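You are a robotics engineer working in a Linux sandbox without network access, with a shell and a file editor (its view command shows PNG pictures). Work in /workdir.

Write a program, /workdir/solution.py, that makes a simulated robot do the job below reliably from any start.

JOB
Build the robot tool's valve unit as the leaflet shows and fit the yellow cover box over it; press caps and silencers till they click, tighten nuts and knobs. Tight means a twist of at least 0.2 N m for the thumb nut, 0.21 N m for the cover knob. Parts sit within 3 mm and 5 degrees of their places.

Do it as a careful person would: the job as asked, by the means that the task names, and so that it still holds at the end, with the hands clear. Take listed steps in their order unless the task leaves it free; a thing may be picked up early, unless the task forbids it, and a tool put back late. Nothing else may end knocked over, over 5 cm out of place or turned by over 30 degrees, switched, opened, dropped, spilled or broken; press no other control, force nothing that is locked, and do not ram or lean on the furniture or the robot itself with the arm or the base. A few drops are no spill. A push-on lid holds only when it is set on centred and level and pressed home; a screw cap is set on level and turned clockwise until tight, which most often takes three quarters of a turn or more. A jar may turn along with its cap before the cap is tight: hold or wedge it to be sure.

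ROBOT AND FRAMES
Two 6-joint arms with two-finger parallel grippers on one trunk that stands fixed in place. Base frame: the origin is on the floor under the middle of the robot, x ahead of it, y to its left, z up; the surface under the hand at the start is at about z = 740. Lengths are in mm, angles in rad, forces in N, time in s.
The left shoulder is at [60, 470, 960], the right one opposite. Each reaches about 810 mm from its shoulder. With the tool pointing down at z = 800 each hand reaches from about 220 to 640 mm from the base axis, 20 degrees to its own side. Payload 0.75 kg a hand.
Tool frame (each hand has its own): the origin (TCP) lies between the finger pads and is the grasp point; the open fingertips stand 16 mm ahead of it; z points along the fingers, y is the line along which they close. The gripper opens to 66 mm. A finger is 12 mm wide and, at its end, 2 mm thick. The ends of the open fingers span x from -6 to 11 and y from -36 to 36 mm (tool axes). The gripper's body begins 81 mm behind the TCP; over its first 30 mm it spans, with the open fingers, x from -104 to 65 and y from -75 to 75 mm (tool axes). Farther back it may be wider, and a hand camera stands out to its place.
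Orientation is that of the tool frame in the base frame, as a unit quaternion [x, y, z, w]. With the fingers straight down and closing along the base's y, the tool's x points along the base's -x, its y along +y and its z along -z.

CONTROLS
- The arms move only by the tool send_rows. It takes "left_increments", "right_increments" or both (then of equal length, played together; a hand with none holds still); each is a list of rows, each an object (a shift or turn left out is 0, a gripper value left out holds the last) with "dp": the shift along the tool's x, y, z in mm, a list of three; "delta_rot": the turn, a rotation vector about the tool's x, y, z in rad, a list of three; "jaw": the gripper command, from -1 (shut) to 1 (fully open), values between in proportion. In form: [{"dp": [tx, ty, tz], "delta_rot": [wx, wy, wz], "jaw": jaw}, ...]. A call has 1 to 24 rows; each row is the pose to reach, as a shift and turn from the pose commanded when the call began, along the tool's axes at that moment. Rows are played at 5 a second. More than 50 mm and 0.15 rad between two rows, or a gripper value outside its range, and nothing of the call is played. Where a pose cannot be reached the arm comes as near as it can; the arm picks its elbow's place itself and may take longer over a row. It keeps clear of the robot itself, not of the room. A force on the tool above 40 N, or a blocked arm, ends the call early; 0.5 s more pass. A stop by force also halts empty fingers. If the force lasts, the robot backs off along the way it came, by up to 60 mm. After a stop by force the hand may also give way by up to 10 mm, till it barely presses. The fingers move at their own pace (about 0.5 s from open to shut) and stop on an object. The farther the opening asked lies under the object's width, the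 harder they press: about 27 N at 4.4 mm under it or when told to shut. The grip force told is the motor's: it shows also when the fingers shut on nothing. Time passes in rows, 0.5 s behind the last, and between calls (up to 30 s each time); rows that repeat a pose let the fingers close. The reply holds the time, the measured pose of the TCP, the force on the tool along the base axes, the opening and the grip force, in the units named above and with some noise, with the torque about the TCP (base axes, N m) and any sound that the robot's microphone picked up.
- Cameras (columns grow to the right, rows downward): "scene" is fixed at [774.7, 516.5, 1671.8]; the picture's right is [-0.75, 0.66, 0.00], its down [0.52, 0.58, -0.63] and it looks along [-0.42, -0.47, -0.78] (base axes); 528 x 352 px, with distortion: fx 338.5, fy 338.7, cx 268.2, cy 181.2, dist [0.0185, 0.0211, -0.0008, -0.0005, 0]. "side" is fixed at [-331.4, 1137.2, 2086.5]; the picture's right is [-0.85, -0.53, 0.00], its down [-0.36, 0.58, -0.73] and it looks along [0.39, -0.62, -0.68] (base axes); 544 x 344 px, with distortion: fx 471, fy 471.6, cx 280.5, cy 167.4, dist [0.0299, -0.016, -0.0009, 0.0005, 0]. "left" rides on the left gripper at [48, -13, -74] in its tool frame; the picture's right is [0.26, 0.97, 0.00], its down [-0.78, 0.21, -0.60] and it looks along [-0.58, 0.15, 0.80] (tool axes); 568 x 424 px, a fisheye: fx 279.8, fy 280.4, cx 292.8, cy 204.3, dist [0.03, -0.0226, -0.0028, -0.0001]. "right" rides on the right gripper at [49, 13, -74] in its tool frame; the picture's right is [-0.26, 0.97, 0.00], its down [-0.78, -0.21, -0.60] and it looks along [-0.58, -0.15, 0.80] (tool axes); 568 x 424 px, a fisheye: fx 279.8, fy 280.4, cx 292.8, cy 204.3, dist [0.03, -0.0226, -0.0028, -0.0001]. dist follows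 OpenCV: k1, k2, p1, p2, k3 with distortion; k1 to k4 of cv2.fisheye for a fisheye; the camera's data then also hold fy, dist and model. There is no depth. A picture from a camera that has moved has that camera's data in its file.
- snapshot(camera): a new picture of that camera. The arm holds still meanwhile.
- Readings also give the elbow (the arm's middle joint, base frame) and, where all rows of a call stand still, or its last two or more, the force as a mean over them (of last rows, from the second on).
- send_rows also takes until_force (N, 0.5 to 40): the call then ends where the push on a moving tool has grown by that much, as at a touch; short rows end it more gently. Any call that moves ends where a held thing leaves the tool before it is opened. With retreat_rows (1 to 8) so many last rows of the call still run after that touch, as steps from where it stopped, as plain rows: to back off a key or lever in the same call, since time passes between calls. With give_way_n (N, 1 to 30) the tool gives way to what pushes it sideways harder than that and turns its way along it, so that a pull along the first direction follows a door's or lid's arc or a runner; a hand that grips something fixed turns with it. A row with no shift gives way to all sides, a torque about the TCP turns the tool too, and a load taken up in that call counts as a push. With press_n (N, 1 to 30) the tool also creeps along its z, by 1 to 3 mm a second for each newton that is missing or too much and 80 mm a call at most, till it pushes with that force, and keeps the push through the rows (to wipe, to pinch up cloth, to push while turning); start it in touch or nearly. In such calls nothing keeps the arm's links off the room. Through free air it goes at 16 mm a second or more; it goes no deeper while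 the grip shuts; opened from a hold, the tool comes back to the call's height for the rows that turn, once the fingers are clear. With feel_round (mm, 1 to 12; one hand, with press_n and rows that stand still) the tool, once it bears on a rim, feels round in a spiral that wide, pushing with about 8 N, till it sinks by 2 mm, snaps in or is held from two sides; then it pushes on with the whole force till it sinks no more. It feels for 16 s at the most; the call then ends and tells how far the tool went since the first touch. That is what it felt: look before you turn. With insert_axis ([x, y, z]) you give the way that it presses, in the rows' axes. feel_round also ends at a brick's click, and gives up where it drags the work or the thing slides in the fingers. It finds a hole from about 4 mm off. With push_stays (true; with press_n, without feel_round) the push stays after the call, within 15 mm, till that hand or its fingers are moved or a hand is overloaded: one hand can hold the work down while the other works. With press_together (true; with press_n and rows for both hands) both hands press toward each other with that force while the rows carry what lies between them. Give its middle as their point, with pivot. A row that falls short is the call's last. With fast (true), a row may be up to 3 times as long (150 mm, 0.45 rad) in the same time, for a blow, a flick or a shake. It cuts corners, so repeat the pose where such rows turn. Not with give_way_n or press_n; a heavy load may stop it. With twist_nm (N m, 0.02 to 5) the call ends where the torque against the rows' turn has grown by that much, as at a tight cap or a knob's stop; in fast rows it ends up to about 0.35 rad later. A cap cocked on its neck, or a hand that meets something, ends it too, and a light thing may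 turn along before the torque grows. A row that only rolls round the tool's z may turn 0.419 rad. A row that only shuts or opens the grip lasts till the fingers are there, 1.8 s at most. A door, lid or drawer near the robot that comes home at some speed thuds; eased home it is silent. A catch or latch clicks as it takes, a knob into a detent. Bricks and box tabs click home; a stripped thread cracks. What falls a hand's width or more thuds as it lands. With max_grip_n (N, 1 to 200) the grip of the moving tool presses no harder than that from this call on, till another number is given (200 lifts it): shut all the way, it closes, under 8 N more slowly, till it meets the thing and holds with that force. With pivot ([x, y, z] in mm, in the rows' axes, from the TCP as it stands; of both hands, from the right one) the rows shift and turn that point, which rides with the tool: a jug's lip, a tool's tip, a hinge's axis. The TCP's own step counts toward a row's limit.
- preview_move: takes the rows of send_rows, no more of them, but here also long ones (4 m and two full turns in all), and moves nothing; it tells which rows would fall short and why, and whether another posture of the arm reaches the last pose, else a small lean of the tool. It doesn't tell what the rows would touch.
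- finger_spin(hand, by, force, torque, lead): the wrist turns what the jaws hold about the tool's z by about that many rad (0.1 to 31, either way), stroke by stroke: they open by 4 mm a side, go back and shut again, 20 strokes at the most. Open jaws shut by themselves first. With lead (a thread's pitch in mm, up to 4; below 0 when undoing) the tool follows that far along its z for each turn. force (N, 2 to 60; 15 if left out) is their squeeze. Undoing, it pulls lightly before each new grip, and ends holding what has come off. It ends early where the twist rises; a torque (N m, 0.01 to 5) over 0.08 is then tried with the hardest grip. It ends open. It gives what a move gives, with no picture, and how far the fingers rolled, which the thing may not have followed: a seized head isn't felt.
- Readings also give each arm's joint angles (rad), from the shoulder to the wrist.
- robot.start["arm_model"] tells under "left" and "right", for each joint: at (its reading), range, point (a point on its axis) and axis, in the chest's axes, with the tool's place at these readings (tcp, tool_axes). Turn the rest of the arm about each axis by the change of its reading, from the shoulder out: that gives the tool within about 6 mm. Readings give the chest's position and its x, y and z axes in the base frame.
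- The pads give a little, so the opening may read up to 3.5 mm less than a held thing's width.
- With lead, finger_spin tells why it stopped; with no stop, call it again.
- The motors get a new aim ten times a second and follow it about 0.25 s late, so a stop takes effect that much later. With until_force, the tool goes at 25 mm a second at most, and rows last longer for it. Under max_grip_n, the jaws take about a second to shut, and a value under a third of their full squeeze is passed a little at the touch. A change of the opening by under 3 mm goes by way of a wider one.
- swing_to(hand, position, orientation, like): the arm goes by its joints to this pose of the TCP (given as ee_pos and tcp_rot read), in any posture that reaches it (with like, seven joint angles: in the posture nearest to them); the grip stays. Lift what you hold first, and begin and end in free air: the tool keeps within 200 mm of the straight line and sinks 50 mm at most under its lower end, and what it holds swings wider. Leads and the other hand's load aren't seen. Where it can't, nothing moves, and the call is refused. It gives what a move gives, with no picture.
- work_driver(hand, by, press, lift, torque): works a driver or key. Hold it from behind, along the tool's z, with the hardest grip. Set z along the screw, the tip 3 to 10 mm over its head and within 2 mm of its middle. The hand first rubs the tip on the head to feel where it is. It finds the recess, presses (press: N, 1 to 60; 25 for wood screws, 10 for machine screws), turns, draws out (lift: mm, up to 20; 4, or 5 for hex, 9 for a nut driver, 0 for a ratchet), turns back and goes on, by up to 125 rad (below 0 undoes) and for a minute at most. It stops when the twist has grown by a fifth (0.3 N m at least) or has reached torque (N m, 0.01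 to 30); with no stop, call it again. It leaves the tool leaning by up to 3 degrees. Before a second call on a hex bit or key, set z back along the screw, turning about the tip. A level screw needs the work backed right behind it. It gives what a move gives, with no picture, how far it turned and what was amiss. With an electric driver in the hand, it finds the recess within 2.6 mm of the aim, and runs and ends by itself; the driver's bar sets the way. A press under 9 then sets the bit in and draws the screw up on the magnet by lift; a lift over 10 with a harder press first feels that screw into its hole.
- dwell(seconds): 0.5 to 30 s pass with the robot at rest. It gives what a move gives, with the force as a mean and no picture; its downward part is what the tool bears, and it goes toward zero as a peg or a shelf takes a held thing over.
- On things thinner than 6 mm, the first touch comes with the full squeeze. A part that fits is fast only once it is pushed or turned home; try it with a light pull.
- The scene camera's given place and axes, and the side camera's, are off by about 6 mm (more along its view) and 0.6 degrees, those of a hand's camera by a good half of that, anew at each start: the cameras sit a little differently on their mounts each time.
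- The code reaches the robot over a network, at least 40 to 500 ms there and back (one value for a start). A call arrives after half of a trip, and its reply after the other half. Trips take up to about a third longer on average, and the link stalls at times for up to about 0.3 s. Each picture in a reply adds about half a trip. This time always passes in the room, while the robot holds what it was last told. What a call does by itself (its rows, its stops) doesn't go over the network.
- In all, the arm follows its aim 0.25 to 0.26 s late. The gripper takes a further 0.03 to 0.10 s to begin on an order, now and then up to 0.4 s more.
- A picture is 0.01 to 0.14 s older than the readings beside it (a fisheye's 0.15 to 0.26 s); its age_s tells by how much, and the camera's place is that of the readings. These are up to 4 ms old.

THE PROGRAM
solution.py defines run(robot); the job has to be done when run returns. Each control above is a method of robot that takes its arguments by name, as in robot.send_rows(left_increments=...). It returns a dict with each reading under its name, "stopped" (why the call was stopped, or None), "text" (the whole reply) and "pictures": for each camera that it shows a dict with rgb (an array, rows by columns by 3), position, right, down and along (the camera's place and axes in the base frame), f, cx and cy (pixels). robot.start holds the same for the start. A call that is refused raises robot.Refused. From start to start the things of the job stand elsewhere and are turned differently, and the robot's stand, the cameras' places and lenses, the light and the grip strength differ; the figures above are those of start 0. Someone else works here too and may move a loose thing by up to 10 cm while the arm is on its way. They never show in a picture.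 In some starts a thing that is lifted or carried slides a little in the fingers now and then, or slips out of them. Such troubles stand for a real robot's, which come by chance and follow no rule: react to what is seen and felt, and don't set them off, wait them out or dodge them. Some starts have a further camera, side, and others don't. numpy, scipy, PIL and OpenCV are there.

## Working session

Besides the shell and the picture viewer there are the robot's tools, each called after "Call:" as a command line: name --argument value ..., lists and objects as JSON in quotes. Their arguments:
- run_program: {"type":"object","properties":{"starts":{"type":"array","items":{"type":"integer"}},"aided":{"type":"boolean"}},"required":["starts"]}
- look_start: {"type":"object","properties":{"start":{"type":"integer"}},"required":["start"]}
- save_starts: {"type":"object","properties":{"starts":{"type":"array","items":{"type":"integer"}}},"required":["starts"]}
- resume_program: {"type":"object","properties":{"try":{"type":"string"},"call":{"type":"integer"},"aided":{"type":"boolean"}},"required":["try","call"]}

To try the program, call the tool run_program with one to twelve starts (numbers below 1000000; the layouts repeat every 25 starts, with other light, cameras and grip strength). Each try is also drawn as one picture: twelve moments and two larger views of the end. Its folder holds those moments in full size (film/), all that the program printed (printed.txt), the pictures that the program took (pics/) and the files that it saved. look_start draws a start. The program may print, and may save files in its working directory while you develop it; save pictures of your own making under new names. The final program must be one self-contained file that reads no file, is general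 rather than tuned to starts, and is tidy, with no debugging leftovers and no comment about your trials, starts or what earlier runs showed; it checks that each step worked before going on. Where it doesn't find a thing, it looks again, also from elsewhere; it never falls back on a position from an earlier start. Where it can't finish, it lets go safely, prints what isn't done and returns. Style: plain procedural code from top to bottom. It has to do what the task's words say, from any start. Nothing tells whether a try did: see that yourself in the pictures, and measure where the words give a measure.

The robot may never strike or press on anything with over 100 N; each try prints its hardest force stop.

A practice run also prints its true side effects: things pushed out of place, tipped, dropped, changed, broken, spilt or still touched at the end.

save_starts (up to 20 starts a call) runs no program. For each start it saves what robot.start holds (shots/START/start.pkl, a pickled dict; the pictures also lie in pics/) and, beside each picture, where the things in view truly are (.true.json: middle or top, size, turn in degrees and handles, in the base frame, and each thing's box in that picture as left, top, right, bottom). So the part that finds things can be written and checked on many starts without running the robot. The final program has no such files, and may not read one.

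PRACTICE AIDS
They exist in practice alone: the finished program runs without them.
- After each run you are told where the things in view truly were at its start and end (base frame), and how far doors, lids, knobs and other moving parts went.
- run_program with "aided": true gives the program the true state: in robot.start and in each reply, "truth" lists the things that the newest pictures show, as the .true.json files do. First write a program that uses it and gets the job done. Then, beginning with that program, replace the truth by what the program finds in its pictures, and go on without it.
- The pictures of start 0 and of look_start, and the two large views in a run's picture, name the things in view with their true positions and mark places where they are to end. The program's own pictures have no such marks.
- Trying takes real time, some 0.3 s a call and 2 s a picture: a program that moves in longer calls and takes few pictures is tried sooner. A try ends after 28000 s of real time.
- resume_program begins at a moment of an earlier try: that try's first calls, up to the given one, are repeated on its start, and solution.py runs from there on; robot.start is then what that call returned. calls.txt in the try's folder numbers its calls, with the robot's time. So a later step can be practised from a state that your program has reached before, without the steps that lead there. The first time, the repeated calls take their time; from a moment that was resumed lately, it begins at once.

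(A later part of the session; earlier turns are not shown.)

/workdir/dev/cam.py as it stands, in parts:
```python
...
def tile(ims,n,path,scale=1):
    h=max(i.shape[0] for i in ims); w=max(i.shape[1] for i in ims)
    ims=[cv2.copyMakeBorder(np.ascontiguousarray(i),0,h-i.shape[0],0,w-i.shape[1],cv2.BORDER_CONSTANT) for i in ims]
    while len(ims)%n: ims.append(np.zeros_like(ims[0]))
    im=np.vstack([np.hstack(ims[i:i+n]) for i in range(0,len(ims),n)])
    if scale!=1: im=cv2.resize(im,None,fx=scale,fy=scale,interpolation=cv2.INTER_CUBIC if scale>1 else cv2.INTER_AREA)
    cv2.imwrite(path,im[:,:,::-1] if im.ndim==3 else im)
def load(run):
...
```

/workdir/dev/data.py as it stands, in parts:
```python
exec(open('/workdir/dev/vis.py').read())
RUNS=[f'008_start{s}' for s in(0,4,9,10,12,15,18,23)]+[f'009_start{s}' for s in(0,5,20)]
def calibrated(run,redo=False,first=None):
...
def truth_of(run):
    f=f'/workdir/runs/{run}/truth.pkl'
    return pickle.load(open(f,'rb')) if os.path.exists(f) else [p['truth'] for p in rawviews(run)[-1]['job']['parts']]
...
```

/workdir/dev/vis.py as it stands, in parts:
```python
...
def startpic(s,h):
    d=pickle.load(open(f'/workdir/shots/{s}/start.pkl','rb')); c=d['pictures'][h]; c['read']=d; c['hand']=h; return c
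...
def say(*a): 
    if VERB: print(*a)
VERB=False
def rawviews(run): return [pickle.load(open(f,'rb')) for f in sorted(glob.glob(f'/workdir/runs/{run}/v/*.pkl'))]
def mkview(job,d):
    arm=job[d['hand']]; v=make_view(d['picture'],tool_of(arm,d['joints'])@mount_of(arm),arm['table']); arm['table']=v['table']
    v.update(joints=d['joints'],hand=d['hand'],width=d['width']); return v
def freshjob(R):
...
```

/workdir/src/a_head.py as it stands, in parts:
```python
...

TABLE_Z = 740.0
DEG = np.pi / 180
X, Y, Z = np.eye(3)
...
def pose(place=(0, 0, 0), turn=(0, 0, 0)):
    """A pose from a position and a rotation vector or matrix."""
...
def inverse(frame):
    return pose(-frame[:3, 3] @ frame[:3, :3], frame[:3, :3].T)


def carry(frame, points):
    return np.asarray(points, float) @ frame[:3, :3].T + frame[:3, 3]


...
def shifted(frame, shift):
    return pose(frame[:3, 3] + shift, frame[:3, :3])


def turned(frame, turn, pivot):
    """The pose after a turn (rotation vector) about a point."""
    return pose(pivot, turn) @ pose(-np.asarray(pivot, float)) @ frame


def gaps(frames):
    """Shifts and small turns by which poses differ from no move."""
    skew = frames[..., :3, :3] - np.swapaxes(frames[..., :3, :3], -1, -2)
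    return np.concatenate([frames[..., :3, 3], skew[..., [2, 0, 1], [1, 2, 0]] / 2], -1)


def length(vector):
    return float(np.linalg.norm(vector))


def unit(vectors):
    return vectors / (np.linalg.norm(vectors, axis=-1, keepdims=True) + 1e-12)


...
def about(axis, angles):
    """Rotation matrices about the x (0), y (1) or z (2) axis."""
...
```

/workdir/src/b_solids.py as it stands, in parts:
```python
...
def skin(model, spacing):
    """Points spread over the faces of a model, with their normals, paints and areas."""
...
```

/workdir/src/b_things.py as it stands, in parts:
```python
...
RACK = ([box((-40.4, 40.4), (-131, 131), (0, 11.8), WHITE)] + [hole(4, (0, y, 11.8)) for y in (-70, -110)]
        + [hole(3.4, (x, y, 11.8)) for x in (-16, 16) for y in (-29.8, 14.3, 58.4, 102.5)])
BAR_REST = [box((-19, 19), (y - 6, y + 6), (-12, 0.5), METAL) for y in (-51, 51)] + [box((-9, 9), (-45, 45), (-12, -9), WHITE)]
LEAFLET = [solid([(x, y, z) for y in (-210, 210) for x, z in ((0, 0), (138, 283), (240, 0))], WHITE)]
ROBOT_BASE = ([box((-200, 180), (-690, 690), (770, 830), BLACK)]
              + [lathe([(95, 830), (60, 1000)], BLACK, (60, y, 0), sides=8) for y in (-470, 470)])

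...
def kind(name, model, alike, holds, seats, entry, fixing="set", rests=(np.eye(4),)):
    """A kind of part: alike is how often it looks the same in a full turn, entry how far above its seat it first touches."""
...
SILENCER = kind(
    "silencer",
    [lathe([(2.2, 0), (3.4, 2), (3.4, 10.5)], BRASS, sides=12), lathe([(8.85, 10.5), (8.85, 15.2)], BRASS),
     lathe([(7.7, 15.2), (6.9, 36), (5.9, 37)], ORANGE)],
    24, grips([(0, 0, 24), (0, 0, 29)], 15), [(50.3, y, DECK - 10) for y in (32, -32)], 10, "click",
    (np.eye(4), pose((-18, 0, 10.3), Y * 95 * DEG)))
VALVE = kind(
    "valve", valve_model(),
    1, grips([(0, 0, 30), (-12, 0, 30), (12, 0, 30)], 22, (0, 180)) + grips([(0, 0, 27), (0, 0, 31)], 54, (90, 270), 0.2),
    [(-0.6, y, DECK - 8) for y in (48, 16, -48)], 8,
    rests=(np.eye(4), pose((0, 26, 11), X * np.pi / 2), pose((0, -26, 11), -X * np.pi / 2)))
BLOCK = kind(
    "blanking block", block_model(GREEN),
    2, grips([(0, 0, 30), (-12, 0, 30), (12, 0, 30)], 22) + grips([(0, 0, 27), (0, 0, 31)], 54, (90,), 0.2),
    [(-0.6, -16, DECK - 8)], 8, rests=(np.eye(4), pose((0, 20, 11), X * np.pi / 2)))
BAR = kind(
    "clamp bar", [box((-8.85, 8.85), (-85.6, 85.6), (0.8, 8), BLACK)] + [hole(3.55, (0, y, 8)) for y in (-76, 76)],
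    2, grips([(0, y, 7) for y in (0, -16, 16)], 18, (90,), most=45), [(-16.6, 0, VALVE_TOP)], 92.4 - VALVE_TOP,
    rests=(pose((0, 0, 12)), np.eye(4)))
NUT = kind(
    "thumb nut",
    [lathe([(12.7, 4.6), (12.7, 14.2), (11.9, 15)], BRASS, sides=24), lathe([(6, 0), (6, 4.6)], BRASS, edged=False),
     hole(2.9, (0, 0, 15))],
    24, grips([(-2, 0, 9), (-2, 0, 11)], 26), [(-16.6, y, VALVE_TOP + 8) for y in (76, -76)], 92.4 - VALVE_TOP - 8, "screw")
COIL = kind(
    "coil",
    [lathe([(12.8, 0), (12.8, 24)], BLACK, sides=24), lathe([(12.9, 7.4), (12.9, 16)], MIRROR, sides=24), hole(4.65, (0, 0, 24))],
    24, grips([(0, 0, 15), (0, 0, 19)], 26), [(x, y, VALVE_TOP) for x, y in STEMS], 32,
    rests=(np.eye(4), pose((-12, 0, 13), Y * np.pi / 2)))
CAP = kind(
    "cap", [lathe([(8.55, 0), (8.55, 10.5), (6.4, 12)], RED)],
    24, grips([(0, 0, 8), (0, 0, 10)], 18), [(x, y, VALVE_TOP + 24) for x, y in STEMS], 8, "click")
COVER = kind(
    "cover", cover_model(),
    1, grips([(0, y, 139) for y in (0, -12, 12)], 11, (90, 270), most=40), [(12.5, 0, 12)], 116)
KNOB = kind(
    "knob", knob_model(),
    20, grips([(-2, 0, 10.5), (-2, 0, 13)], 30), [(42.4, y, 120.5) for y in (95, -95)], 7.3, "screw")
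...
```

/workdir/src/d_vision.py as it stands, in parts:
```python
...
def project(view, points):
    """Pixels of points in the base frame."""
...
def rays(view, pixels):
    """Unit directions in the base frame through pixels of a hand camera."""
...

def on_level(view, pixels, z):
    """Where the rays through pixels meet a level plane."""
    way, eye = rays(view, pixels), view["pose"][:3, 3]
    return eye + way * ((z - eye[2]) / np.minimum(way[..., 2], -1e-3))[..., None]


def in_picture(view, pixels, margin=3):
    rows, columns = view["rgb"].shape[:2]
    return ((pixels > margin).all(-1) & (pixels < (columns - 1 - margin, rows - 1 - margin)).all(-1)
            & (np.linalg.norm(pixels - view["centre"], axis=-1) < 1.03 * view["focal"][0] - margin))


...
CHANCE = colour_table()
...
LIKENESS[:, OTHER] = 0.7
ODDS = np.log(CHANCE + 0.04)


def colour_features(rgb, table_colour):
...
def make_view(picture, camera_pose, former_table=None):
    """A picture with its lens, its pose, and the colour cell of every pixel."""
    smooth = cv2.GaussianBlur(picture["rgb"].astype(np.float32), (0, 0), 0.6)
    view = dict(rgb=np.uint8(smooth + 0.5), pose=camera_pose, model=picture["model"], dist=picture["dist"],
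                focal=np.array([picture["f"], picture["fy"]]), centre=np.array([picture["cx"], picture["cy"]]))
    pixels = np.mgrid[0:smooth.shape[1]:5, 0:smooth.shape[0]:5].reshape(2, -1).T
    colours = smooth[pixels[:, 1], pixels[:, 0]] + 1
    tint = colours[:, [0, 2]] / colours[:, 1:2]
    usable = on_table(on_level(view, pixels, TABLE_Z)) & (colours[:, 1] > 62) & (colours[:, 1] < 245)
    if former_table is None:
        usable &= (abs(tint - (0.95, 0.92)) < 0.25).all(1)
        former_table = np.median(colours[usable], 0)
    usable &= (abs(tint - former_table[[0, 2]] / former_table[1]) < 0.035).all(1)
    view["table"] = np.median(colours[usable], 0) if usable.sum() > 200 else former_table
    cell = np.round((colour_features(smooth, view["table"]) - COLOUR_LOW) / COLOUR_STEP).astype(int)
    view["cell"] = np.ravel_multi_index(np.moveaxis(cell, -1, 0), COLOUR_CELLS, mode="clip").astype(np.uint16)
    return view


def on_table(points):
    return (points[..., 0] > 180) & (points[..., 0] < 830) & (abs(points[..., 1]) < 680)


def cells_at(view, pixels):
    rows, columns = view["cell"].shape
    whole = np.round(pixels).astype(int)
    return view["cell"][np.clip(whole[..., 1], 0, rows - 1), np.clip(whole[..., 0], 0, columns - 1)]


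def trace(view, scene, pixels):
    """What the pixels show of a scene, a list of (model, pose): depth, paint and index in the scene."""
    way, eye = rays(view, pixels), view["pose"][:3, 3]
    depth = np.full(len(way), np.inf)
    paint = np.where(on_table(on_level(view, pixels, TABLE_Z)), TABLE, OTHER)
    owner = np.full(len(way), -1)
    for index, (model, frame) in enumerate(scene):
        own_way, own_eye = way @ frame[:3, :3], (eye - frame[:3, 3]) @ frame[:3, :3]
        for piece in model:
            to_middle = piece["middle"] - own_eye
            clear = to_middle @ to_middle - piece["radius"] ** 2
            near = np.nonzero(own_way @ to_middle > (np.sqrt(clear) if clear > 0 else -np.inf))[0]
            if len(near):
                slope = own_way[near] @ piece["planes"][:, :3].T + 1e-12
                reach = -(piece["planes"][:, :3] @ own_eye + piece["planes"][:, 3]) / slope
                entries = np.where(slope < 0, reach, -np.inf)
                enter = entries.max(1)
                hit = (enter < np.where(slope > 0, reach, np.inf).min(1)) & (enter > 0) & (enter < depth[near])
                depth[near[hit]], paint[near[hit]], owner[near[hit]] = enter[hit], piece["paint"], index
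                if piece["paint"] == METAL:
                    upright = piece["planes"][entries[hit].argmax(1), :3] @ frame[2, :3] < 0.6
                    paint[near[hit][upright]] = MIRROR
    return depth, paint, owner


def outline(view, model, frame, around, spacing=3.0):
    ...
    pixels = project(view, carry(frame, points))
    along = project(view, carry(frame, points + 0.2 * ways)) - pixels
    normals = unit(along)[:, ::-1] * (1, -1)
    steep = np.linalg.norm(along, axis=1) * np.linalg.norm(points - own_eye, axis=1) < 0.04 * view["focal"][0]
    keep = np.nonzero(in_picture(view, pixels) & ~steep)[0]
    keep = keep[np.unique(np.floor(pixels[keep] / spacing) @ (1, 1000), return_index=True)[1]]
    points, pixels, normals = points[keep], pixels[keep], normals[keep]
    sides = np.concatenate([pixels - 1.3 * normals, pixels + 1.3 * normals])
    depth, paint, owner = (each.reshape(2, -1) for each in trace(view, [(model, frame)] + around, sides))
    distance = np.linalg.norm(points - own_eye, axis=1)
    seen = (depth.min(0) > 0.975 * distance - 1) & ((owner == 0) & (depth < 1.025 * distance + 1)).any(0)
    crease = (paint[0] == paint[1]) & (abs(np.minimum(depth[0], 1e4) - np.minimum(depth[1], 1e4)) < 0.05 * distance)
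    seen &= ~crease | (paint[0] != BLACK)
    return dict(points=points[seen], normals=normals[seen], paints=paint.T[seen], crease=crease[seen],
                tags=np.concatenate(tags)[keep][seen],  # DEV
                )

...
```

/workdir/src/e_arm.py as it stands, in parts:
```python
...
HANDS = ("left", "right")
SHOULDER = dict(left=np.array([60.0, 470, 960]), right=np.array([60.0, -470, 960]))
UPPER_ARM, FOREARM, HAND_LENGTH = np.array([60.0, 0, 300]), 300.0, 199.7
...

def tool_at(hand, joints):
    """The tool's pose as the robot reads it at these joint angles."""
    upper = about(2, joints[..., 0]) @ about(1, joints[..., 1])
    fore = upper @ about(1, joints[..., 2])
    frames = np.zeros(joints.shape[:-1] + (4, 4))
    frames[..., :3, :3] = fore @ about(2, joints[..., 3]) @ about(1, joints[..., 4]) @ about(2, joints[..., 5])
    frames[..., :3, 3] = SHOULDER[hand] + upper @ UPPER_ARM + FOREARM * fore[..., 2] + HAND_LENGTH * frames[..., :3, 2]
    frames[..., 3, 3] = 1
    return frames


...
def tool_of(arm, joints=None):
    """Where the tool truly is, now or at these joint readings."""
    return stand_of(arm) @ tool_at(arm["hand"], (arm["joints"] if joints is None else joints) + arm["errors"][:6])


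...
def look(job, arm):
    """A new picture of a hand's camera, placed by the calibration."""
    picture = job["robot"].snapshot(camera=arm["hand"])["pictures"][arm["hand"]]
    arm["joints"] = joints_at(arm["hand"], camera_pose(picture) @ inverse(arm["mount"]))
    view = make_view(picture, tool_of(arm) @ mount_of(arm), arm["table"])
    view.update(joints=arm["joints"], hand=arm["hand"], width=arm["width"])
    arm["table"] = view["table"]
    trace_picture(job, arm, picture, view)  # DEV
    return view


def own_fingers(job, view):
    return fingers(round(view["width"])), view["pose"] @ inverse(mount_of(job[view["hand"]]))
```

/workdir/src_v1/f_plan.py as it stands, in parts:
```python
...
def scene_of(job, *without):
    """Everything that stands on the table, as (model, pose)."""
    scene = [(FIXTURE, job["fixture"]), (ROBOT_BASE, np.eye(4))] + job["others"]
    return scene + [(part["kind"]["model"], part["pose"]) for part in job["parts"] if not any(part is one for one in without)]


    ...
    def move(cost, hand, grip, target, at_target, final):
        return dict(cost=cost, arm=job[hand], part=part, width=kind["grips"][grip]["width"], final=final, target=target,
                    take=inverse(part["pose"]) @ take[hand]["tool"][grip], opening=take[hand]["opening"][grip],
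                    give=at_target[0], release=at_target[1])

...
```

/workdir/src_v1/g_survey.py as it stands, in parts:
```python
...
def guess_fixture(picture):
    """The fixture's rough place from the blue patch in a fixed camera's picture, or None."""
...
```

View /workdir/tmp/a.png

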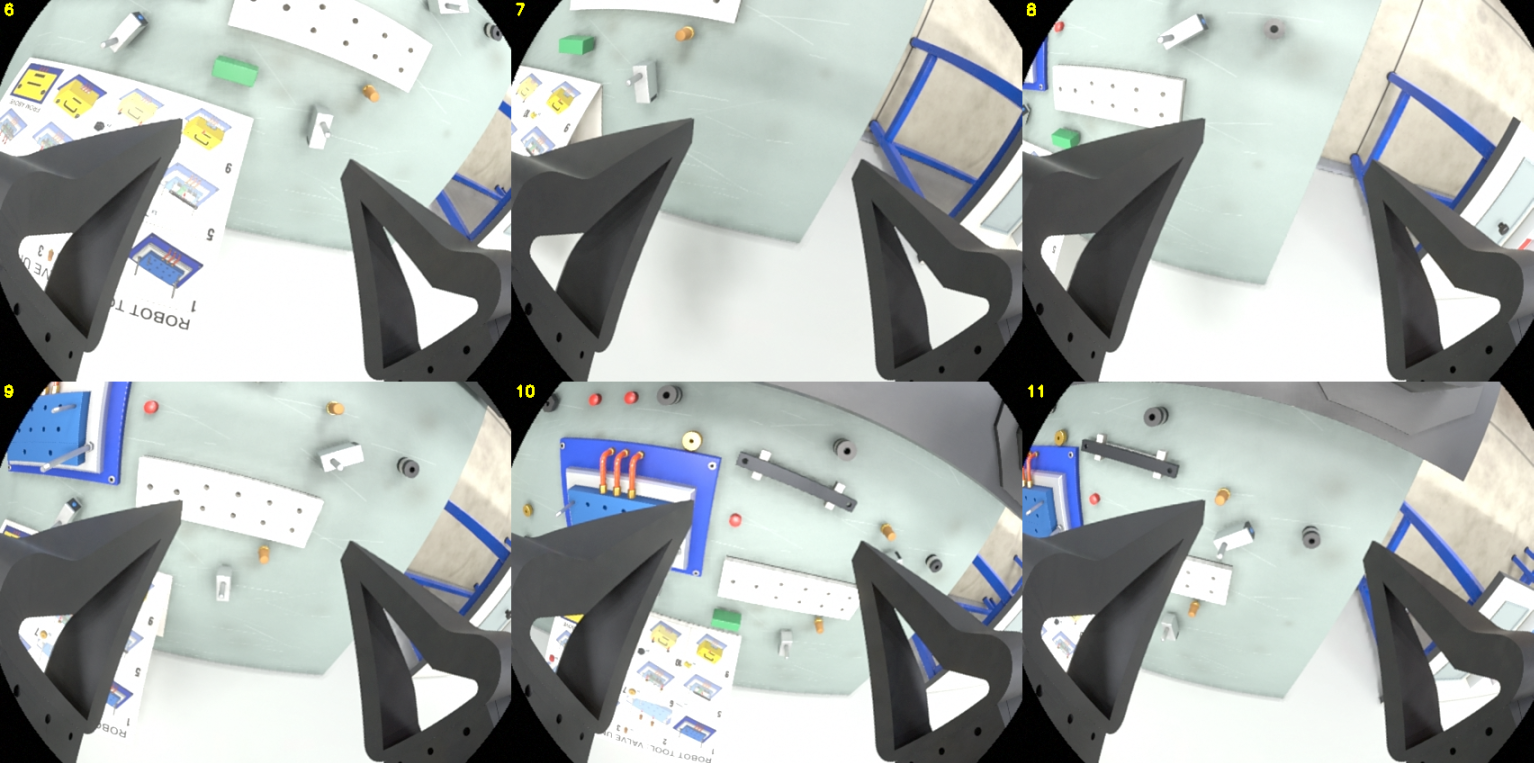

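```bash
cd /workdir; python - <<'E'
import re
s=open('src/d_vision.py').read()
s=s.replace('''def on_level(view, pixels, z):
    """Where the rays through pixels meet a level plane."""
    way, eye = rays(view, pixels), view["pose"][:3, 3]
    return eye + way * ((z - eye[2]) / np.minimum(way[..., 2], -1e-3))[..., None]
''','''def on_table(view, ways):
    """Whether rays from the camera end on the table."""
    eye = view["pose"][:3, 3]
    ends = eye + ways * ((TABLE_Z - eye[2]) / np.minimum(ways[..., 2], -1e-3))[..., None]
    return ((ends[..., :2] > TABLE_LOW) & (ends[..., :2] < TABLE_HIGH)).all(-1)
''')
s=s.replace('''def on_table(points):
    return (points[..., 0] > 180) & (points[..., 0] < 830) & (abs(points[..., 1]) < 680)


''','')
s=s.replace('on_table(on_level(view, pixels, TABLE_Z)) & (colours','on_table(view, rays(view, pixels)) & (colours')
s=s.replace('''def trace(view, scene, pixels):
    """What the pixels show of a scene, a list of (model, pose): depth, paint and index in the scene."""
    way, eye = rays(view, pixels), view["pose"][:3, 3]
    depth = np.full(len(way), np.inf)
    paint = np.where(on_table(on_level(view, pixels, TABLE_Z)), TABLE, OTHER)''','''def trace(view, scene, way):
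    """What rays from the camera meet of a scene, a list of (model, pose): depth, paint and index in the scene."""
    eye = view["pose"][:3, 3]
    depth = np.full(len(way), np.inf)
    paint = np.where(on_table(view, way), TABLE, OTHER)''')
s=s.replace('trace(view, [(model, frame)] + around, sides))','trace(view, [(model, frame)] + around, rays(view, sides)))')
s=s.replace('ODDS = np.log(CHANCE + 0.04)\n','ODDS = np.log(CHANCE + 0.04)\nODDS[:, OTHER] = -0.5\n')
open('src/d_vision.py','w').write(s)
s=open('src/a_head.py').read()
s=s.replace('TABLE_Z = 740.0\n','TABLE_Z, TABLE_LOW, TABLE_HIGH = 740.0, np.array([180.0, -680]), np.array([830.0, 680])\n')
open('src/a_head.py','w').write(s)
s=open('src/b_things.py').read()
s=s.replace('''for x, z in ((0, 0), (138, 283), (240, 0))], WHITE)]''','''for x, z in ((0, 0), (138, 283), (240, 0))], WHITE)]
UPPER_LIMB, LOWER_LIMB = [box((-55, 115), (-55, 55), (0, 350), OTHER)], [box((-55, 55), (-55, 55), (-40, 345), OTHER)]
WHOLE_HAND = [box((-50, 75), (-85, 85), (-240, 20), OTHER), box((-115, -50), (-45, 45), (-160, -90), OTHER)]''')
open('src/b_things.py','w').write(s)
E
cat > src/h_find.py <<'E'

# ------------------------------------------------------------------ finding things by their colours

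GRAIN, FLOOR_STEP = 3, 4.0


def limbs(arm, joints):
    upper = about(2, joints[0]) @ about(1, joints[1])
    shoulder = SHOULDER[arm["hand"]]
    return [(UPPER_LIMB, pose(shoulder, upper)), (LOWER_LIMB, pose(shoulder + upper @ UPPER_ARM, upper @ about(1, joints[2])))]


def expect(job, view, scene):
    """Notes in a view, at a coarse grain, the depth and paint of the robot and of the things already known."""
    arm, other = job[view["hand"]], job[other_hand(view["hand"])]
    pixels = np.moveaxis(np.mgrid[0:view["rgb"].shape[1]:GRAIN, 0:view["rgb"].shape[0]:GRAIN], 0, -1)
    view["ways"] = np.float32(rays(view, pixels))
    robot = ([own_fingers(job, view), (WHOLE_HAND, tool_of(other, view["other_joints"]))]
             + limbs(arm, view["joints"]) + limbs(other, view["other_joints"]))
    depth, paint, _ = trace(view, robot, view["ways"].reshape(-1, 3))
    hidden = np.isfinite(depth).reshape(pixels.shape[:2]) | ~in_picture(view, pixels)
    view["depth"] = np.where(cv2.dilate(np.uint8(hidden), np.ones((3, 3), np.uint8)), np.float32(0), np.float32(np.inf))
    view["paint"] = np.uint8(paint).reshape(hidden.shape)
    expect_also(view, scene)


def expect_also(view, scene):
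    for model, frame in scene:
        corners = carry(frame, np.concatenate([piece["corners"] for piece in model])) - view["pose"][:3, 3]
        middle = unit(unit(corners).mean(0))
        near = view["ways"] @ np.float32(middle) > min((unit(corners) @ middle).min(), 0.9999) - 0.001
        depth, paint, _ = trace(view, [(model, frame)], view["ways"][near])
        view["paint"][near] = np.where(depth < view["depth"][near], OTHER if model is LEAFLET else paint, view["paint"][near])
        view["depth"][near] = np.minimum(depth, view["depth"][near])


def sample(view, points):
    """For points in the room: their colour cells, the odds of what was expected there, and how many pixels a square mm takes."""
    pixels = project(view, points)
    coarse = np.clip(np.round(pixels / GRAIN).astype(int), 0, np.array(view["depth"].shape) - 1)
    coarse = coarse[..., 0], coarse[..., 1]
    distance = np.linalg.norm(points - view["pose"][:3, 3], axis=-1)
    cells = cells_at(view, pixels)
    return cells, ODDS[cells, view["paint"][coarse]], (distance < view["depth"][coarse] + 3) * (view["focal"][0] / distance) ** 2


def evidence(views, surface, frames):
    """How much the pictures speak for a thing at each of these poses, and how many pixels of it they show."""
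    points = surface["points"] @ frames[:, :3, :3].transpose(0, 2, 1) + frames[:, None, :3, 3]
    normals = surface["normals"] @ frames[:, :3, :3].transpose(0, 2, 1)
    paints = np.where((surface["paints"] == METAL) & (normals[..., 2] < 0.6), MIRROR, surface["paints"])
    total, area = np.zeros((2, len(frames)))
    for view in views:
        cells, expected, scale = sample(view, points)
        weight = scale * surface["areas"] * np.maximum((normals * unit(view["pose"][:3, 3] - points)).sum(-1), 0)
        total += (weight * (ODDS[cells, paints] - expected)).sum(1)
        area += weight.sum(1)
    return total, area


def climb(views, surface, frame, steps, turning=True):
    """Shifts and turns a pose on the table, by ever finer steps, to where the evidence is best."""
    reach = np.linalg.norm(surface["points"] - surface["points"].mean(0), axis=1).max()
    moves = np.array([move for move in itertools.product((0, -1, 1), (0, -1, 1), (0, -1, 1)[:3 if turning else 1])
                      if not move[2] or not any(move[:2])])
    for step in steps:
        for _ in range(6):
            middle = carry(frame, surface["points"].mean(0))
            frames = np.array([shifted(turned(frame, Z * turn / reach, middle), (x, y, 0)) for x, y, turn in moves * step])
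            total, area = evidence(views, surface, frames)
            best = np.argmax(total)
            frame = frames[best]
            if best == 0:
                break
    return dict(pose=frame, total=total[best], area=area[best])


def likely_places(views, kind, rest, count):
    """The spots on the table where all pictures show a kind's paints instead of what was expected."""
    size = np.ptp(carry(rest, kind["corners"]), axis=0)
    grid = np.moveaxis(np.mgrid[TABLE_LOW[0]:TABLE_HIGH[0]:FLOOR_STEP, TABLE_LOW[1]:TABLE_HIGH[1]:FLOOR_STEP], 0, -1)
    level = TABLE_Z + np.average(carry(rest, kind["skin"]["points"])[:, 2], weights=kind["skin"]["areas"])
    points = np.concatenate([grid, np.full(grid.shape[:2] + (1,), level)], -1)
    shares = np.bincount(kind["skin"]["paints"], kind["skin"]["areas"], OTHER + 1) / kind["skin"]["areas"].sum()
    odds = np.log(CHANCE[:, shares > 0.15].sum(1) + 0.04)
    total, area = np.zeros((2,) + grid.shape[:2], np.float32)
    for view in views:
        near = np.linalg.norm(grid - view["pose"][:2, 3], axis=-1) < 450
        cells, expected, scale = sample(view, points[near])
        total[near] += scale * (odds[cells] - expected)
        area[near] += scale
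    merit = cv2.GaussianBlur(total / (area + 0.1), (0, 0), np.sqrt(size[0] * size[1]) / 4 / FLOOR_STEP)
    places = []
    while len(places) < count and merit.max() > 0.1:
        places.append(points.reshape(-1, 3)[np.argmax(merit)])
        merit[np.linalg.norm(grid - places[-1][:2], axis=-1) < 0.6 * size[:2].min() + 6] = 0
    return places


def showing(views, place):
    """The few views that show a place best."""
    around = place + np.mgrid[-15:16:15, -15:16:15, 10:11].reshape(3, -1).T
    scales = np.array([sample(view, around)[2].mean() for view in views])
    return [views[k] for k in np.argsort(-scales)[:7] if scales[k] > 0.15 * scales.max()]


def best_pose_at(views, kind, place):
    """The way of standing or lying at a place for which the pictures speak most."""
    frames, tries = [], []
    for rest in kind["rests"]:
        upright = rest[2, 2] > 0.9
        count = 1 if kind["round"] and upright else 24 // (len(kind["turns"]) if upright else 1)
        middle = carry(rest, kind["skin"]["points"].mean(0)) * (1, 1, 0)
        frames = np.array([pose((place[0], place[1], TABLE_Z), Z * k * 15 * DEG) @ pose(-middle) @ rest for k in range(count)])
        total = evidence(views, kind["skin"], frames)[0]
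        peaks = np.nonzero((total >= np.roll(total, 1)) & (total >= np.roll(total, -1)))[0]
        tries += [dict(climb(views, kind["skin"], frames[k], (5, 2.5), count > 1), turning=count > 1)
                  for k in peaks[np.argsort(-total[peaks])[:2]]]
    best = max(tries, key=lambda each: each["total"])
    return dict(climb(views, kind["skin"], best["pose"], (1.2, 0.6), best["turning"]), kind=kind, views=views,
                tries=tries,  # DEV
                )


def find_parts(job, views, kinds):
    """Adds the missing parts of these kinds to the job, the best seen first; each explains away its own pixels."""
    def missing(kind):
        return len(kind["seats"]) - sum(part["kind"] is kind for part in job["parts"])

    finds = [best_pose_at(showing(views, place), kind, place) for kind in kinds if missing(kind)
             for place in likely_places(views, kind, kind["rests"][0], missing(kind) + 3)]
    while True:
        finds = [find for find in finds if missing(find["kind"]) and find["total"] > 0.5 * find["area"] + 30]
        if not finds:
            break
        best = max(finds, key=lambda each: each["total"])
        job["parts"].append(dict(kind=best["kind"], pose=best["pose"], placed=False))
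        job["parts"][-1].update(total=best["total"], area=best["area"], tries=best["tries"], rivals=[(f["kind"]["name"], round(f["total"])) for f in finds if f is not best and length(f["pose"][:3, 3] - best["pose"][:3, 3]) < 20])  # DEV
        found = [(best["kind"]["model"], best["pose"])]
        if best["kind"] is BAR and not any(model is BAR_REST for model, _ in job["others"]):
            job["others"].append((BAR_REST, best["pose"]))
            found.append(job["others"][-1])
        for view in views:
            expect_also(view, found)
        finds = [find for find in finds if length(carry(find["pose"], find["kind"]["middle"])
                                                  - carry(best["pose"], best["kind"]["middle"])) > 16]
        for find in finds:
            (find["total"],), (find["area"],) = evidence(find["views"], find["kind"]["skin"], find["pose"][None])


def find_fittings(job, views):
    """Finds the white rack beside the fixture and the leaflet behind it."""
    for model, offset, spacing in ((RACK, (93.5, 300, 0), 7), (LEAFLET, (265, -20, 0), 16)):
        surface = skin(model, spacing)
        surface = {key: values[surface["normals"][:, 2] > 0.4] for key, values in surface.items()}
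        found = climb(views, surface, job["fixture"] @ pose(offset), (24, 12, 6, 3, 1.5))
        say("fitting", gaps(inverse(job["fixture"]) @ found["pose"])[[0, 1, 5]] / [1, 1, DEG], found["total"] / found["area"])  # DEV
        job["others"].append((model, found["pose"]))
        for view in views:
            expect_also(view, job["others"][-1:])


FAMILIES = ((COVER,), (BAR,), (BLOCK, VALVE), (NUT, SILENCER, CAP), (COIL, KNOB))
E
mv src/h_handle.py src_v1/h_handle_old.py
python - <<'E'
s=open('/workdir/src/e_arm.py').read()
s=s.replace('''def tool_at(hand, joints):''','''def other_hand(hand):
    return HANDS[hand == "left"]


def tool_at(hand, joints):''',1)
s=s.replace('''view.update(joints=arm["joints"], hand=arm["hand"], width=arm["width"])''','''view.update(joints=arm["joints"], hand=arm["hand"], width=arm["width"], other_joints=job[other_hand(arm["hand"])]["joints"])''')
open('/workdir/src/e_arm.py','w').write(s)
s=open('/workdir/dev/vis.py').read()
s=s.replace("v.update(joints=d['joints'],hand=d['hand'],width=d['width']); return v","v.update(joints=d['joints'],hand=d['hand'],width=d['width'],other_joints=d['job'][other_hand(d['hand'])]['joints']); return v")
open('/workdir/dev/vis.py','w').write(s)
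E
cat > dev/t46.py <<'E'
exec(open('/workdir/dev/data.py').read())
def survey_views(run,job):
    R=rawviews(run)
    return [mkview(job,d) for d in [d for d in R if d['hand']=='left'][:12]+[d for d in R if d['hand']=='right'][:10]]
def compare(job,T):
    T=list(T); off=[]
    for p in job['parts']:
        k=p['kind']; c=carry(p['pose'],k['middle']); tt=[t for t in T if NAMES[t['name']] is k]
        t=min(tt,key=lambda t:length(np.array(t['centre'][:2])-c[:2])) if tt else None
        d=c-t['centre'] if t else np.full(3,999.)
        per=360/len(k['turns']); dy=0
        if t and not k['round'] and t['tilt']<30: dy=(np.arctan2(p['pose'][1,0],p['pose'][0,0])/DEG-t['yaw']-90+per/2)%per-per/2
        ok=length(d[:2])<15
        if ok: T.remove(t); off.append(d[:2])
        print('   %-15s'%k['name'],c.round(),'d',d.round(1) if ok else 'NO TRUTH','dyaw %.0f'%dy,'lying' if p['pose'][2,2]<.5 else '','tilt',t['tilt'] if ok else '-','mean %.2f area %.0f'%(p['total']/p['area'],p['area']),round(p['total']),p['rivals'],sorted([round(x['total']) for x in p['tries']])[::-1][1:3])
    for t in T: print('   MISSED',t)
    print('   n',len(job['parts']),'mean off',np.mean(off,0))
if sys.argv[0].endswith('t46.py'):
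  for run in (sys.argv[1:] or RUNS[:8]):
    job=calibrated(run); job.update(parts=[],others=[]); views=survey_views(run,job); VERB=True
    t0=time.time()
    for v in views: expect(job,v,scene_of(job))
    t1=time.time(); print(run); find_fittings(job,views); t2=time.time()
    for f in FAMILIES: find_parts(job,views,f)
    print('time',t1-t0,t2-t1,time.time()-t2); VERB=False
    compare(job,truth_of(run))
E
python dev/t46.py 008_start0 008_start4
```

```text
008_start0
fitting [ 93.5 300.    0. ] 1.8301092727611288
fitting [236.81  27.31  -5.65] 0.4332227518879009
time 1.1143341064453125 1.750051498413086 16.13892126083374
   cover           [ 326. -505.  814.] d [-1.2 -0.1 -1.1] dyaw -1  tilt 0 mean 2.35 area 50558 118897 [('cover', 85936)] [107397]
   clamp bar       [482. 614. 744.] d NO TRUTH dyaw -83  tilt - mean 1.22 area 5664 6887 [('clamp bar', 5843)] [6812]
   blanking block  [570. 144. 758.] d [ 1.  -0.1 -0.2] dyaw 1  tilt 0 mean 3.06 area 5876 17998 [('blanking block', 17780), ('blanking block', 17548)] [15298, 15079]
   valve           [609. 631. 751.] d NO TRUTH dyaw -126 lying tilt - mean 1.48 area 3539 5249 [] [5212, 4935]
   valve           [714. 623. 751.] d NO TRUTH dyaw -7 lying tilt - mean 1.57 area 2234 3510 [('valve', 3253), ('valve', 3171)] [3427, 3186]
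   valve           [744. 613. 751.] d NO TRUTH dyaw -50 lying tilt - mean 1.75 area 1280 2237 [('valve', 1871)] [3115, 3068]
   thumb nut       [264.  44. 748.] d [-0.   0.6  0.5] dyaw 0  tilt 0 mean 2.09 area 2627 5484 [] []
   thumb nut       [ 427. -304.  748.] d [ 1.4 -0.8  0.5] dyaw 0  tilt 0 mean 2.98 area 1785 5315 [] []
   silencer        [540. 323. 758.] d NO TRUTH dyaw 0  tilt - mean 2.78 area 1411 3927 [] [1584, 1181]
   cap             [217. -57. 746.] d [ 0.4 -0.6  0. ] dyaw 0  tilt 0 mean 3.11 area 1213 3770 [] []
   cap             [ 221. -119.  746.] d [0.7 0.3 0. ] dyaw 0  tilt 0 mean 3.12 area 1163 3629 [] []
   silencer        [313. 347. 758.] d [ 0.8  0.7 -0.5] dyaw 0  tilt 0 mean 2.67 area 1322 3534 [] [1428, 977]
   cap             [368. 123. 746.] d [2.1 0.7 0. ] dyaw 0  tilt 0 mean 2.92 area 1179 3443 [] []
   coil            [276. 133. 753.] d NO TRUTH dyaw 0 lying tilt - mean 1.87 area 3966 7419 [('coil', 7349), ('knob', 5692), ('knob', 5701)] [7225, 5437]
   coil            [ 222. -213.  753.] d NO TRUTH dyaw 0 lying tilt - mean 1.78 area 3439 6114 [('knob', 6087)] [5885, 4787]
   coil            [288. 239. 753.] d NO TRUTH dyaw 0 lying tilt - mean 1.80 area 3139 5640 [('knob', 4346)] [5358, 4438]
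   knob            [ 512. -333.  749.] d [2.2 0.6 0. ] dyaw 0  tilt 0 mean 1.66 area 2201 3658 [] []
   MISSED {'name': 'air valve', 'centre': [545.0, -11.0, 774.0], 'size': [22.0, 54.0, 68.0], 'yaw': -130.0, 'tilt': 0, 'foot_top_z': [740.0, 808.0]}
   MISSED {'name': 'solenoid coil', 'centre': [209.0, 3.0, 752.0], 'size': [26.0, 26.0, 24.0], 'yaw': 105.0, 'tilt': 0, 'foot_top_z': [740.0, 764.0]}
   MISSED {'name': 'air valve', 'centre': [367.0, 374.0, 774.0], 'size': [22.0, 54.0, 68.0], 'yaw': -144.0, 'tilt': 0, 'foot_top_z': [740.0, 808.0]}
   MISSED {'name': 'solenoid coil', 'centre': [223.0, 234.0, 752.0], 'size': [26.0, 26.0, 24.0], 'yaw': -164.0, 'tilt': 0, 'foot_top_z': [740.0, 764.0]}
   MISSED {'name': 'air valve', 'centre': [613.0, 276.0, 774.0], 'size': [22.0, 54.0, 68.0], 'yaw': 99.0, 'tilt': 0, 'foot_top_z': [740.0, 808.0]}
   MISSED {'name': 'solenoid coil', 'centre': [342.0, 482.0, 752.0], 'size': [26.0, 26.0, 24.0], 'yaw': -179.0, 'tilt': 0, 'foot_top_z': [740.0, 764.0]}
   MISSED {'name': 'clamp bar', 'centre': [283.0, 192.0, 756.0], 'size': [172.0, 18.0, 8.0], 'yaw': -97.0, 'tilt': 0, 'foot_top_z': [752.0, 760.0]}
   n 17 mean off [0.84 0.15]
008_start4
fitting [ 93.5 300.    0. ] 2.797730863847942
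fitting [271.18 -79.62   4.65] 0.07645844549049985
time 1.0262179374694824 1.2145087718963623 15.384677648544312
   cover           [ 411. -351.  814.] d [ 8.  -1.1 -1.1] dyaw -1  tilt 0 mean 2.88 area 93116 268300 [] [260519]
   clamp bar       [ 190. -514.  744.] d NO TRUTH dyaw -2  tilt - mean 1.98 area 2837 5612 [('clamp bar', 5458)] [5323]
   valve           [591.  45. 751.] d [6.8 1.2 0. ] dyaw 0 lying tilt 90 mean 2.16 area 8748 18888 [] [13535, 13474]
   blanking block  [336. 219. 758.] d [ 7.2  0.7 -0.2] dyaw -0  tilt 0 mean 3.04 area 5879 17844 [('blanking block', 17835), ('blanking block', 17815)] [14230, 14062]
   valve           [ 213. -633.  751.] d NO TRUTH dyaw 121 lying tilt - mean 1.57 area 1541 2423 [('valve', 2368)] [2228, 2099]
   valve           [ 541. -662.  751.] d NO TRUTH dyaw 84 lying tilt - mean 1.11 area 1780 1976 [] [1877, 1871]
   thumb nut       [622. -73. 748.] d [8.1 1.9 0.5] dyaw 0  tilt 0 mean 2.95 area 2128 6273 [] []
   silencer        [265. 141. 758.] d NO TRUTH dyaw 0  tilt - mean 2.70 area 1813 4905 [] [2139, 1134]
   thumb nut       [246.  -6. 748.] d [ 7.1 -0.3  0.5] dyaw 0  tilt 0 mean 2.59 area 1571 4069 [] []
   silencer        [613. 255. 758.] d [ 5.8  0.7 -0.5] dyaw 0  tilt 0 mean 2.81 area 1401 3932 [] [2101, 1571]
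   cap             [298.  57. 746.] d [7.  0.6 0. ] dyaw 0  tilt 0 mean 3.12 area 1248 3897 [] []
   cap             [297. -27. 746.] d [7.3 1.2 0. ] dyaw 0  tilt 0 mean 3.13 area 1138 3560 [] []
   cap             [456. 172. 746.] d [8.5 2.  0. ] dyaw 0  tilt 0 mean 3.05 area 1089 3318 [] []
   coil            [408. 237. 753.] d NO TRUTH dyaw 0 lying tilt - mean 1.87 area 3471 6480 [('coil', 6029), ('knob', 5542), ('knob', 4985)] [6336, 5031]
   coil            [ 304. -189.  753.] d NO TRUTH dyaw 0 lying tilt - mean 1.71 area 3602 6159 [('knob', 6016)] [5995, 4873]
   coil            [ 454. -208.  753.] d NO TRUTH dyaw 0 lying tilt - mean 1.68 area 3528 5930 [('knob', 5271)] [5577, 4310]
   knob            [405. 348. 749.] d NO TRUTH dyaw 0  tilt - mean 2.01 area 2227 4486 [] []
   MISSED {'name': 'air valve', 'centre': [311.0, 398.0, 774.0], 'size': [22.0, 54.0, 68.0], 'yaw': 161.0, 'tilt': 0, 'foot_top_z': [740.0, 808.0]}
   MISSED {'name': 'solenoid coil', 'centre': [277.0, 258.0, 752.0], 'size': [26.0, 26.0, 24.0], 'yaw': 85.0, 'tilt': 0, 'foot_top_z': [740.0, 764.0]}
   MISSED {'name': 'air valve', 'centre': [725.0, 194.0, 774.0], 'size': [22.0, 54.0, 68.0], 'yaw': -22.0, 'tilt': 0, 'foot_top_z': [740.0, 808.0]}
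   MISSED {'name': 'solenoid coil', 'centre': [406.0, 504.0, 752.0], 'size': [26.0, 26.0, 24.0], 'yaw': -8.0, 'tilt': 0, 'foot_top_z': [740.0, 764.0]}
   MISSED {'name': 'solenoid coil', 'centre': [600.0, 135.0, 752.0], 'size': [26.0, 26.0, 24.0], 'yaw': -60.0, 'tilt': 0, 'foot_top_z': [740.0, 764.0]}
   MISSED {'name': 'clamp bar', 'centre': [398.0, 293.0, 756.0], 'size': [172.0, 18.0, 8.0], 'yaw': -88.0, 'tilt': 0, 'foot_top_z': [752.0, 760.0]}
   MISSED {'name': 'cover knob', 'centre': [447.0, -210.0, 749.0], 'size': [30.0, 30.0, 18.0], 'yaw': -15.0, 'tilt': 0, 'foot_top_z': [740.0, 758.0]}
   n 17 mean off [7.32 0.77]
```

```bash
cd /workdir; cat > dev/t47.py <<'E'
exec(open('/workdir/dev/t46.py').read())
def ortho(views,z=740,res=2.):
    grid=np.moveaxis(np.mgrid[950:100:-res,760:-760:-res,z:z+1],0,-1)[:,:,0]
    best=np.zeros(grid.shape[:2]); im=np.zeros(grid.shape[:2]+(3,),np.uint8); cnt=np.zeros(grid.shape[:2])
    for v in views:
        c,e,s=sample(v,grid); px=project(v,grid).astype(np.float32)
        col=cv2.remap(v['rgb'],px,None,cv2.INTER_LINEAR); m=s>best; im[m]=col[m]; best[m]=s[m]; cnt+=s
    return im,cnt
if sys.argv[0].endswith('t47.py'):
  ims=[]
  for run in sys.argv[1:]:
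    job=calibrated(run); job.update(parts=[],others=[]); views=survey_views(run,job)
    for v in views: expect(job,v,[])
    im,cnt=ortho(views)
    for y in(-600,600): im[:,(760-y)//2]=(255,0,0)
    for x in(180,830): im[(950-x)//2]=(255,0,0)
    ims+=[im,cv2.applyColorMap(np.uint8(np.clip(cnt*50,0,255)),cv2.COLORMAP_VIRIDIS)[:,:,::-1]]
  tile(ims,2,'/workdir/tmp/a.png')
E
python dev/t47.py 008_start0 008_start4
```

```text
(no output)
```

View /workdir/tmp/a.png

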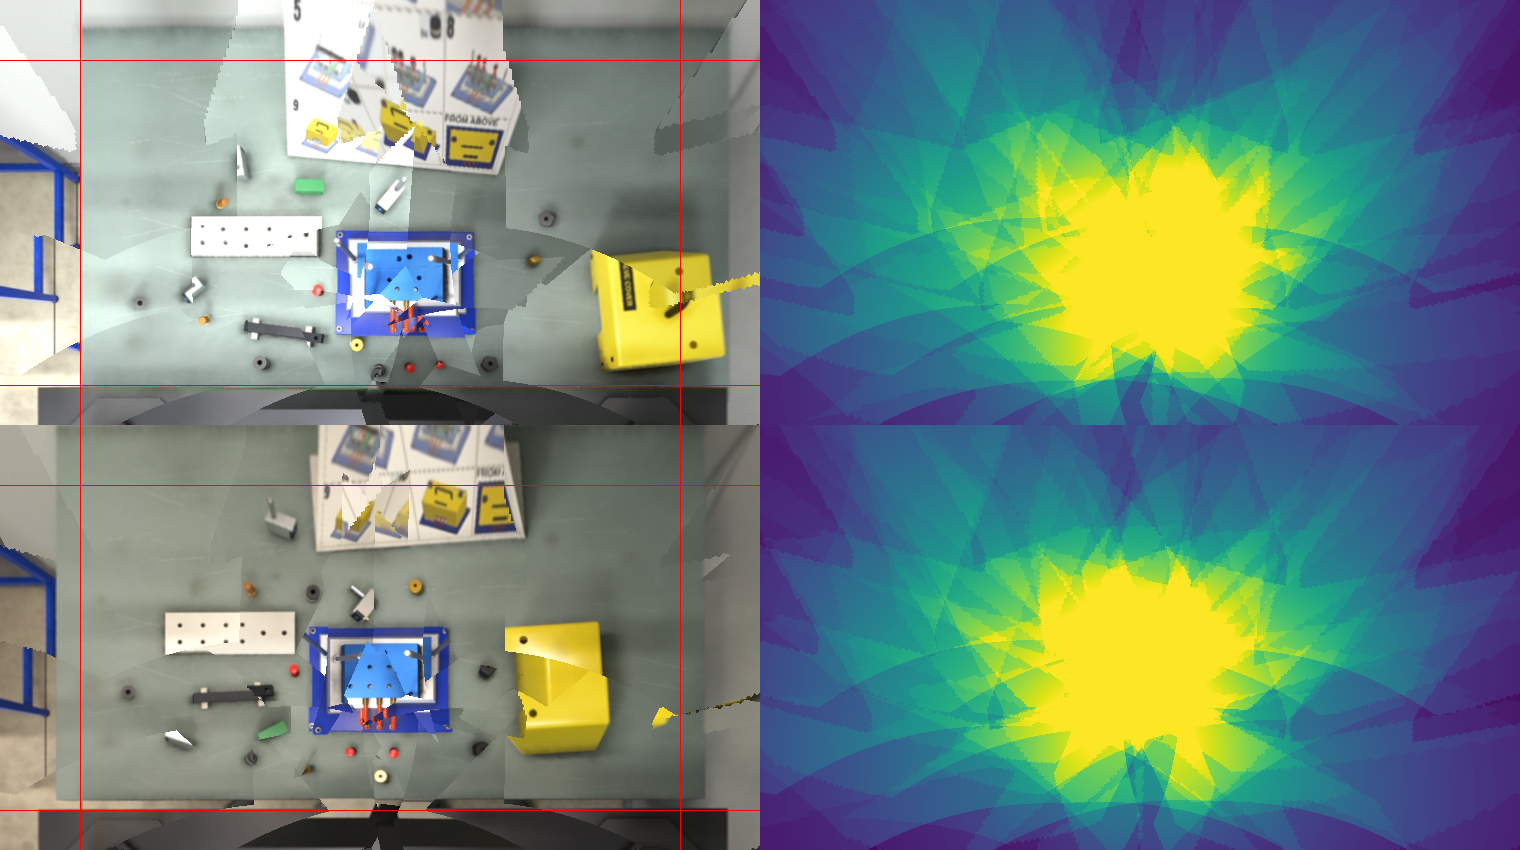

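```bash
cd /workdir; ls shots/0 shots/0/pics; python - <<'E'
import json,glob,numpy as np,pickle
exec(open('/workdir/dev/data.py').read())
allp=[]
for s in range(25):
    c=startpic(s,'scene'); g=guess_fixture(c); F=np.array([round((g[0]-33)/50)*50+33,round(g[1]/50)*50])
    T={}
    for f in glob.glob(f'shots/{s}/pics/*.true.json')+glob.glob(f'shots/{s}/*.true.json'):
        j=json.load(open(f)); j=j if isinstance(j,list) else j.get('things',j)
        for t in j: T[(t['name'],tuple(t['centre']))]=t
    P=np.array([t['centre'][:2] for t in T.values()])-F
    allp.append(P); print(s,F,g[:2].round(),len(T),P.min(0),P.max(0))
E
```

```text
shots/0:
pics
start.pkl

shots/0/pics:
000_left.json
000_left.png
000_left.true.json
000_right.json
000_right.png
000_right.true.json
000_scene.json
000_scene.png
000_scene.true.json
000_side.json
000_side.png
000_side.true.json
0 [ 383 -100] [377. -78.] 16 [-174. -405.] [230. 582.]
1 [433 100] [427.  92.] 16 [-160. -429.] [200. 487.]
2 [383  50] [382.  44.] 16 [-178. -397.] [297. 474.]
3 [433  50] [426.  28.] 16 [-190. -347.] [325. 383.]
4 [383   0] [406.  14.] 16 [-144. -350.] [342. 504.]
5 [433   0] [443.  22.] 16 [-190. -325.] [252. 505.]
6 [433  50] [418.  74.] 16 [-205. -384.] [252. 476.]
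7 [ 383 -150] [ 385. -166.] 16 [-143. -384.] [234. 543.]
8 [433 -50] [426. -34.] 16 [-163. -383.] [301. 413.]
9 [ 433 -150] [ 438. -126.] 16 [-180. -318.] [197. 564.]
10 [433   0] [436. -20.] 16 [-203. -333.] [244. 538.]
11 [ 483 -150] [ 460. -152.] 16 [-232. -372.] [194. 397.]
12 [433  50] [428.  46.] 16 [-196. -277.] [284. 513.]
13 [483 100] [466.  84.] 16 [-194. -395.] [209. 378.]
14 [433   0] [439. -10.] 16 [-178. -409.] [205. 497.]
15 [433 -50] [426. -28.] 16 [-198. -413.] [298. 509.]
16 [433  50] [425.  65.] 16 [-200. -504.] [211. 400.]
17 [433 -50] [436. -30.] 16 [-179. -374.] [312. 554.]
18 [433 150] [432. 146.] 16 [-199. -463.] [253. 430.]
19 [433  50] [426.  70.] 16 [-196. -364.] [218. 541.]
20 [383   0] [382. -18.] 16 [-186. -362.] [184. 511.]
21 [433  50] [432.  50.] 16 [-177. -400.] [249. 535.]
22 [433  50] [432.  72.] 16 [-205. -327.] [260. 517.]
23 [ 433 -150] [ 435. -150.] 16 [-200. -343.] [198. 511.]
24 [ 433 -100] [444. -76.] 16 [-193. -293.] [295. 566.]
```

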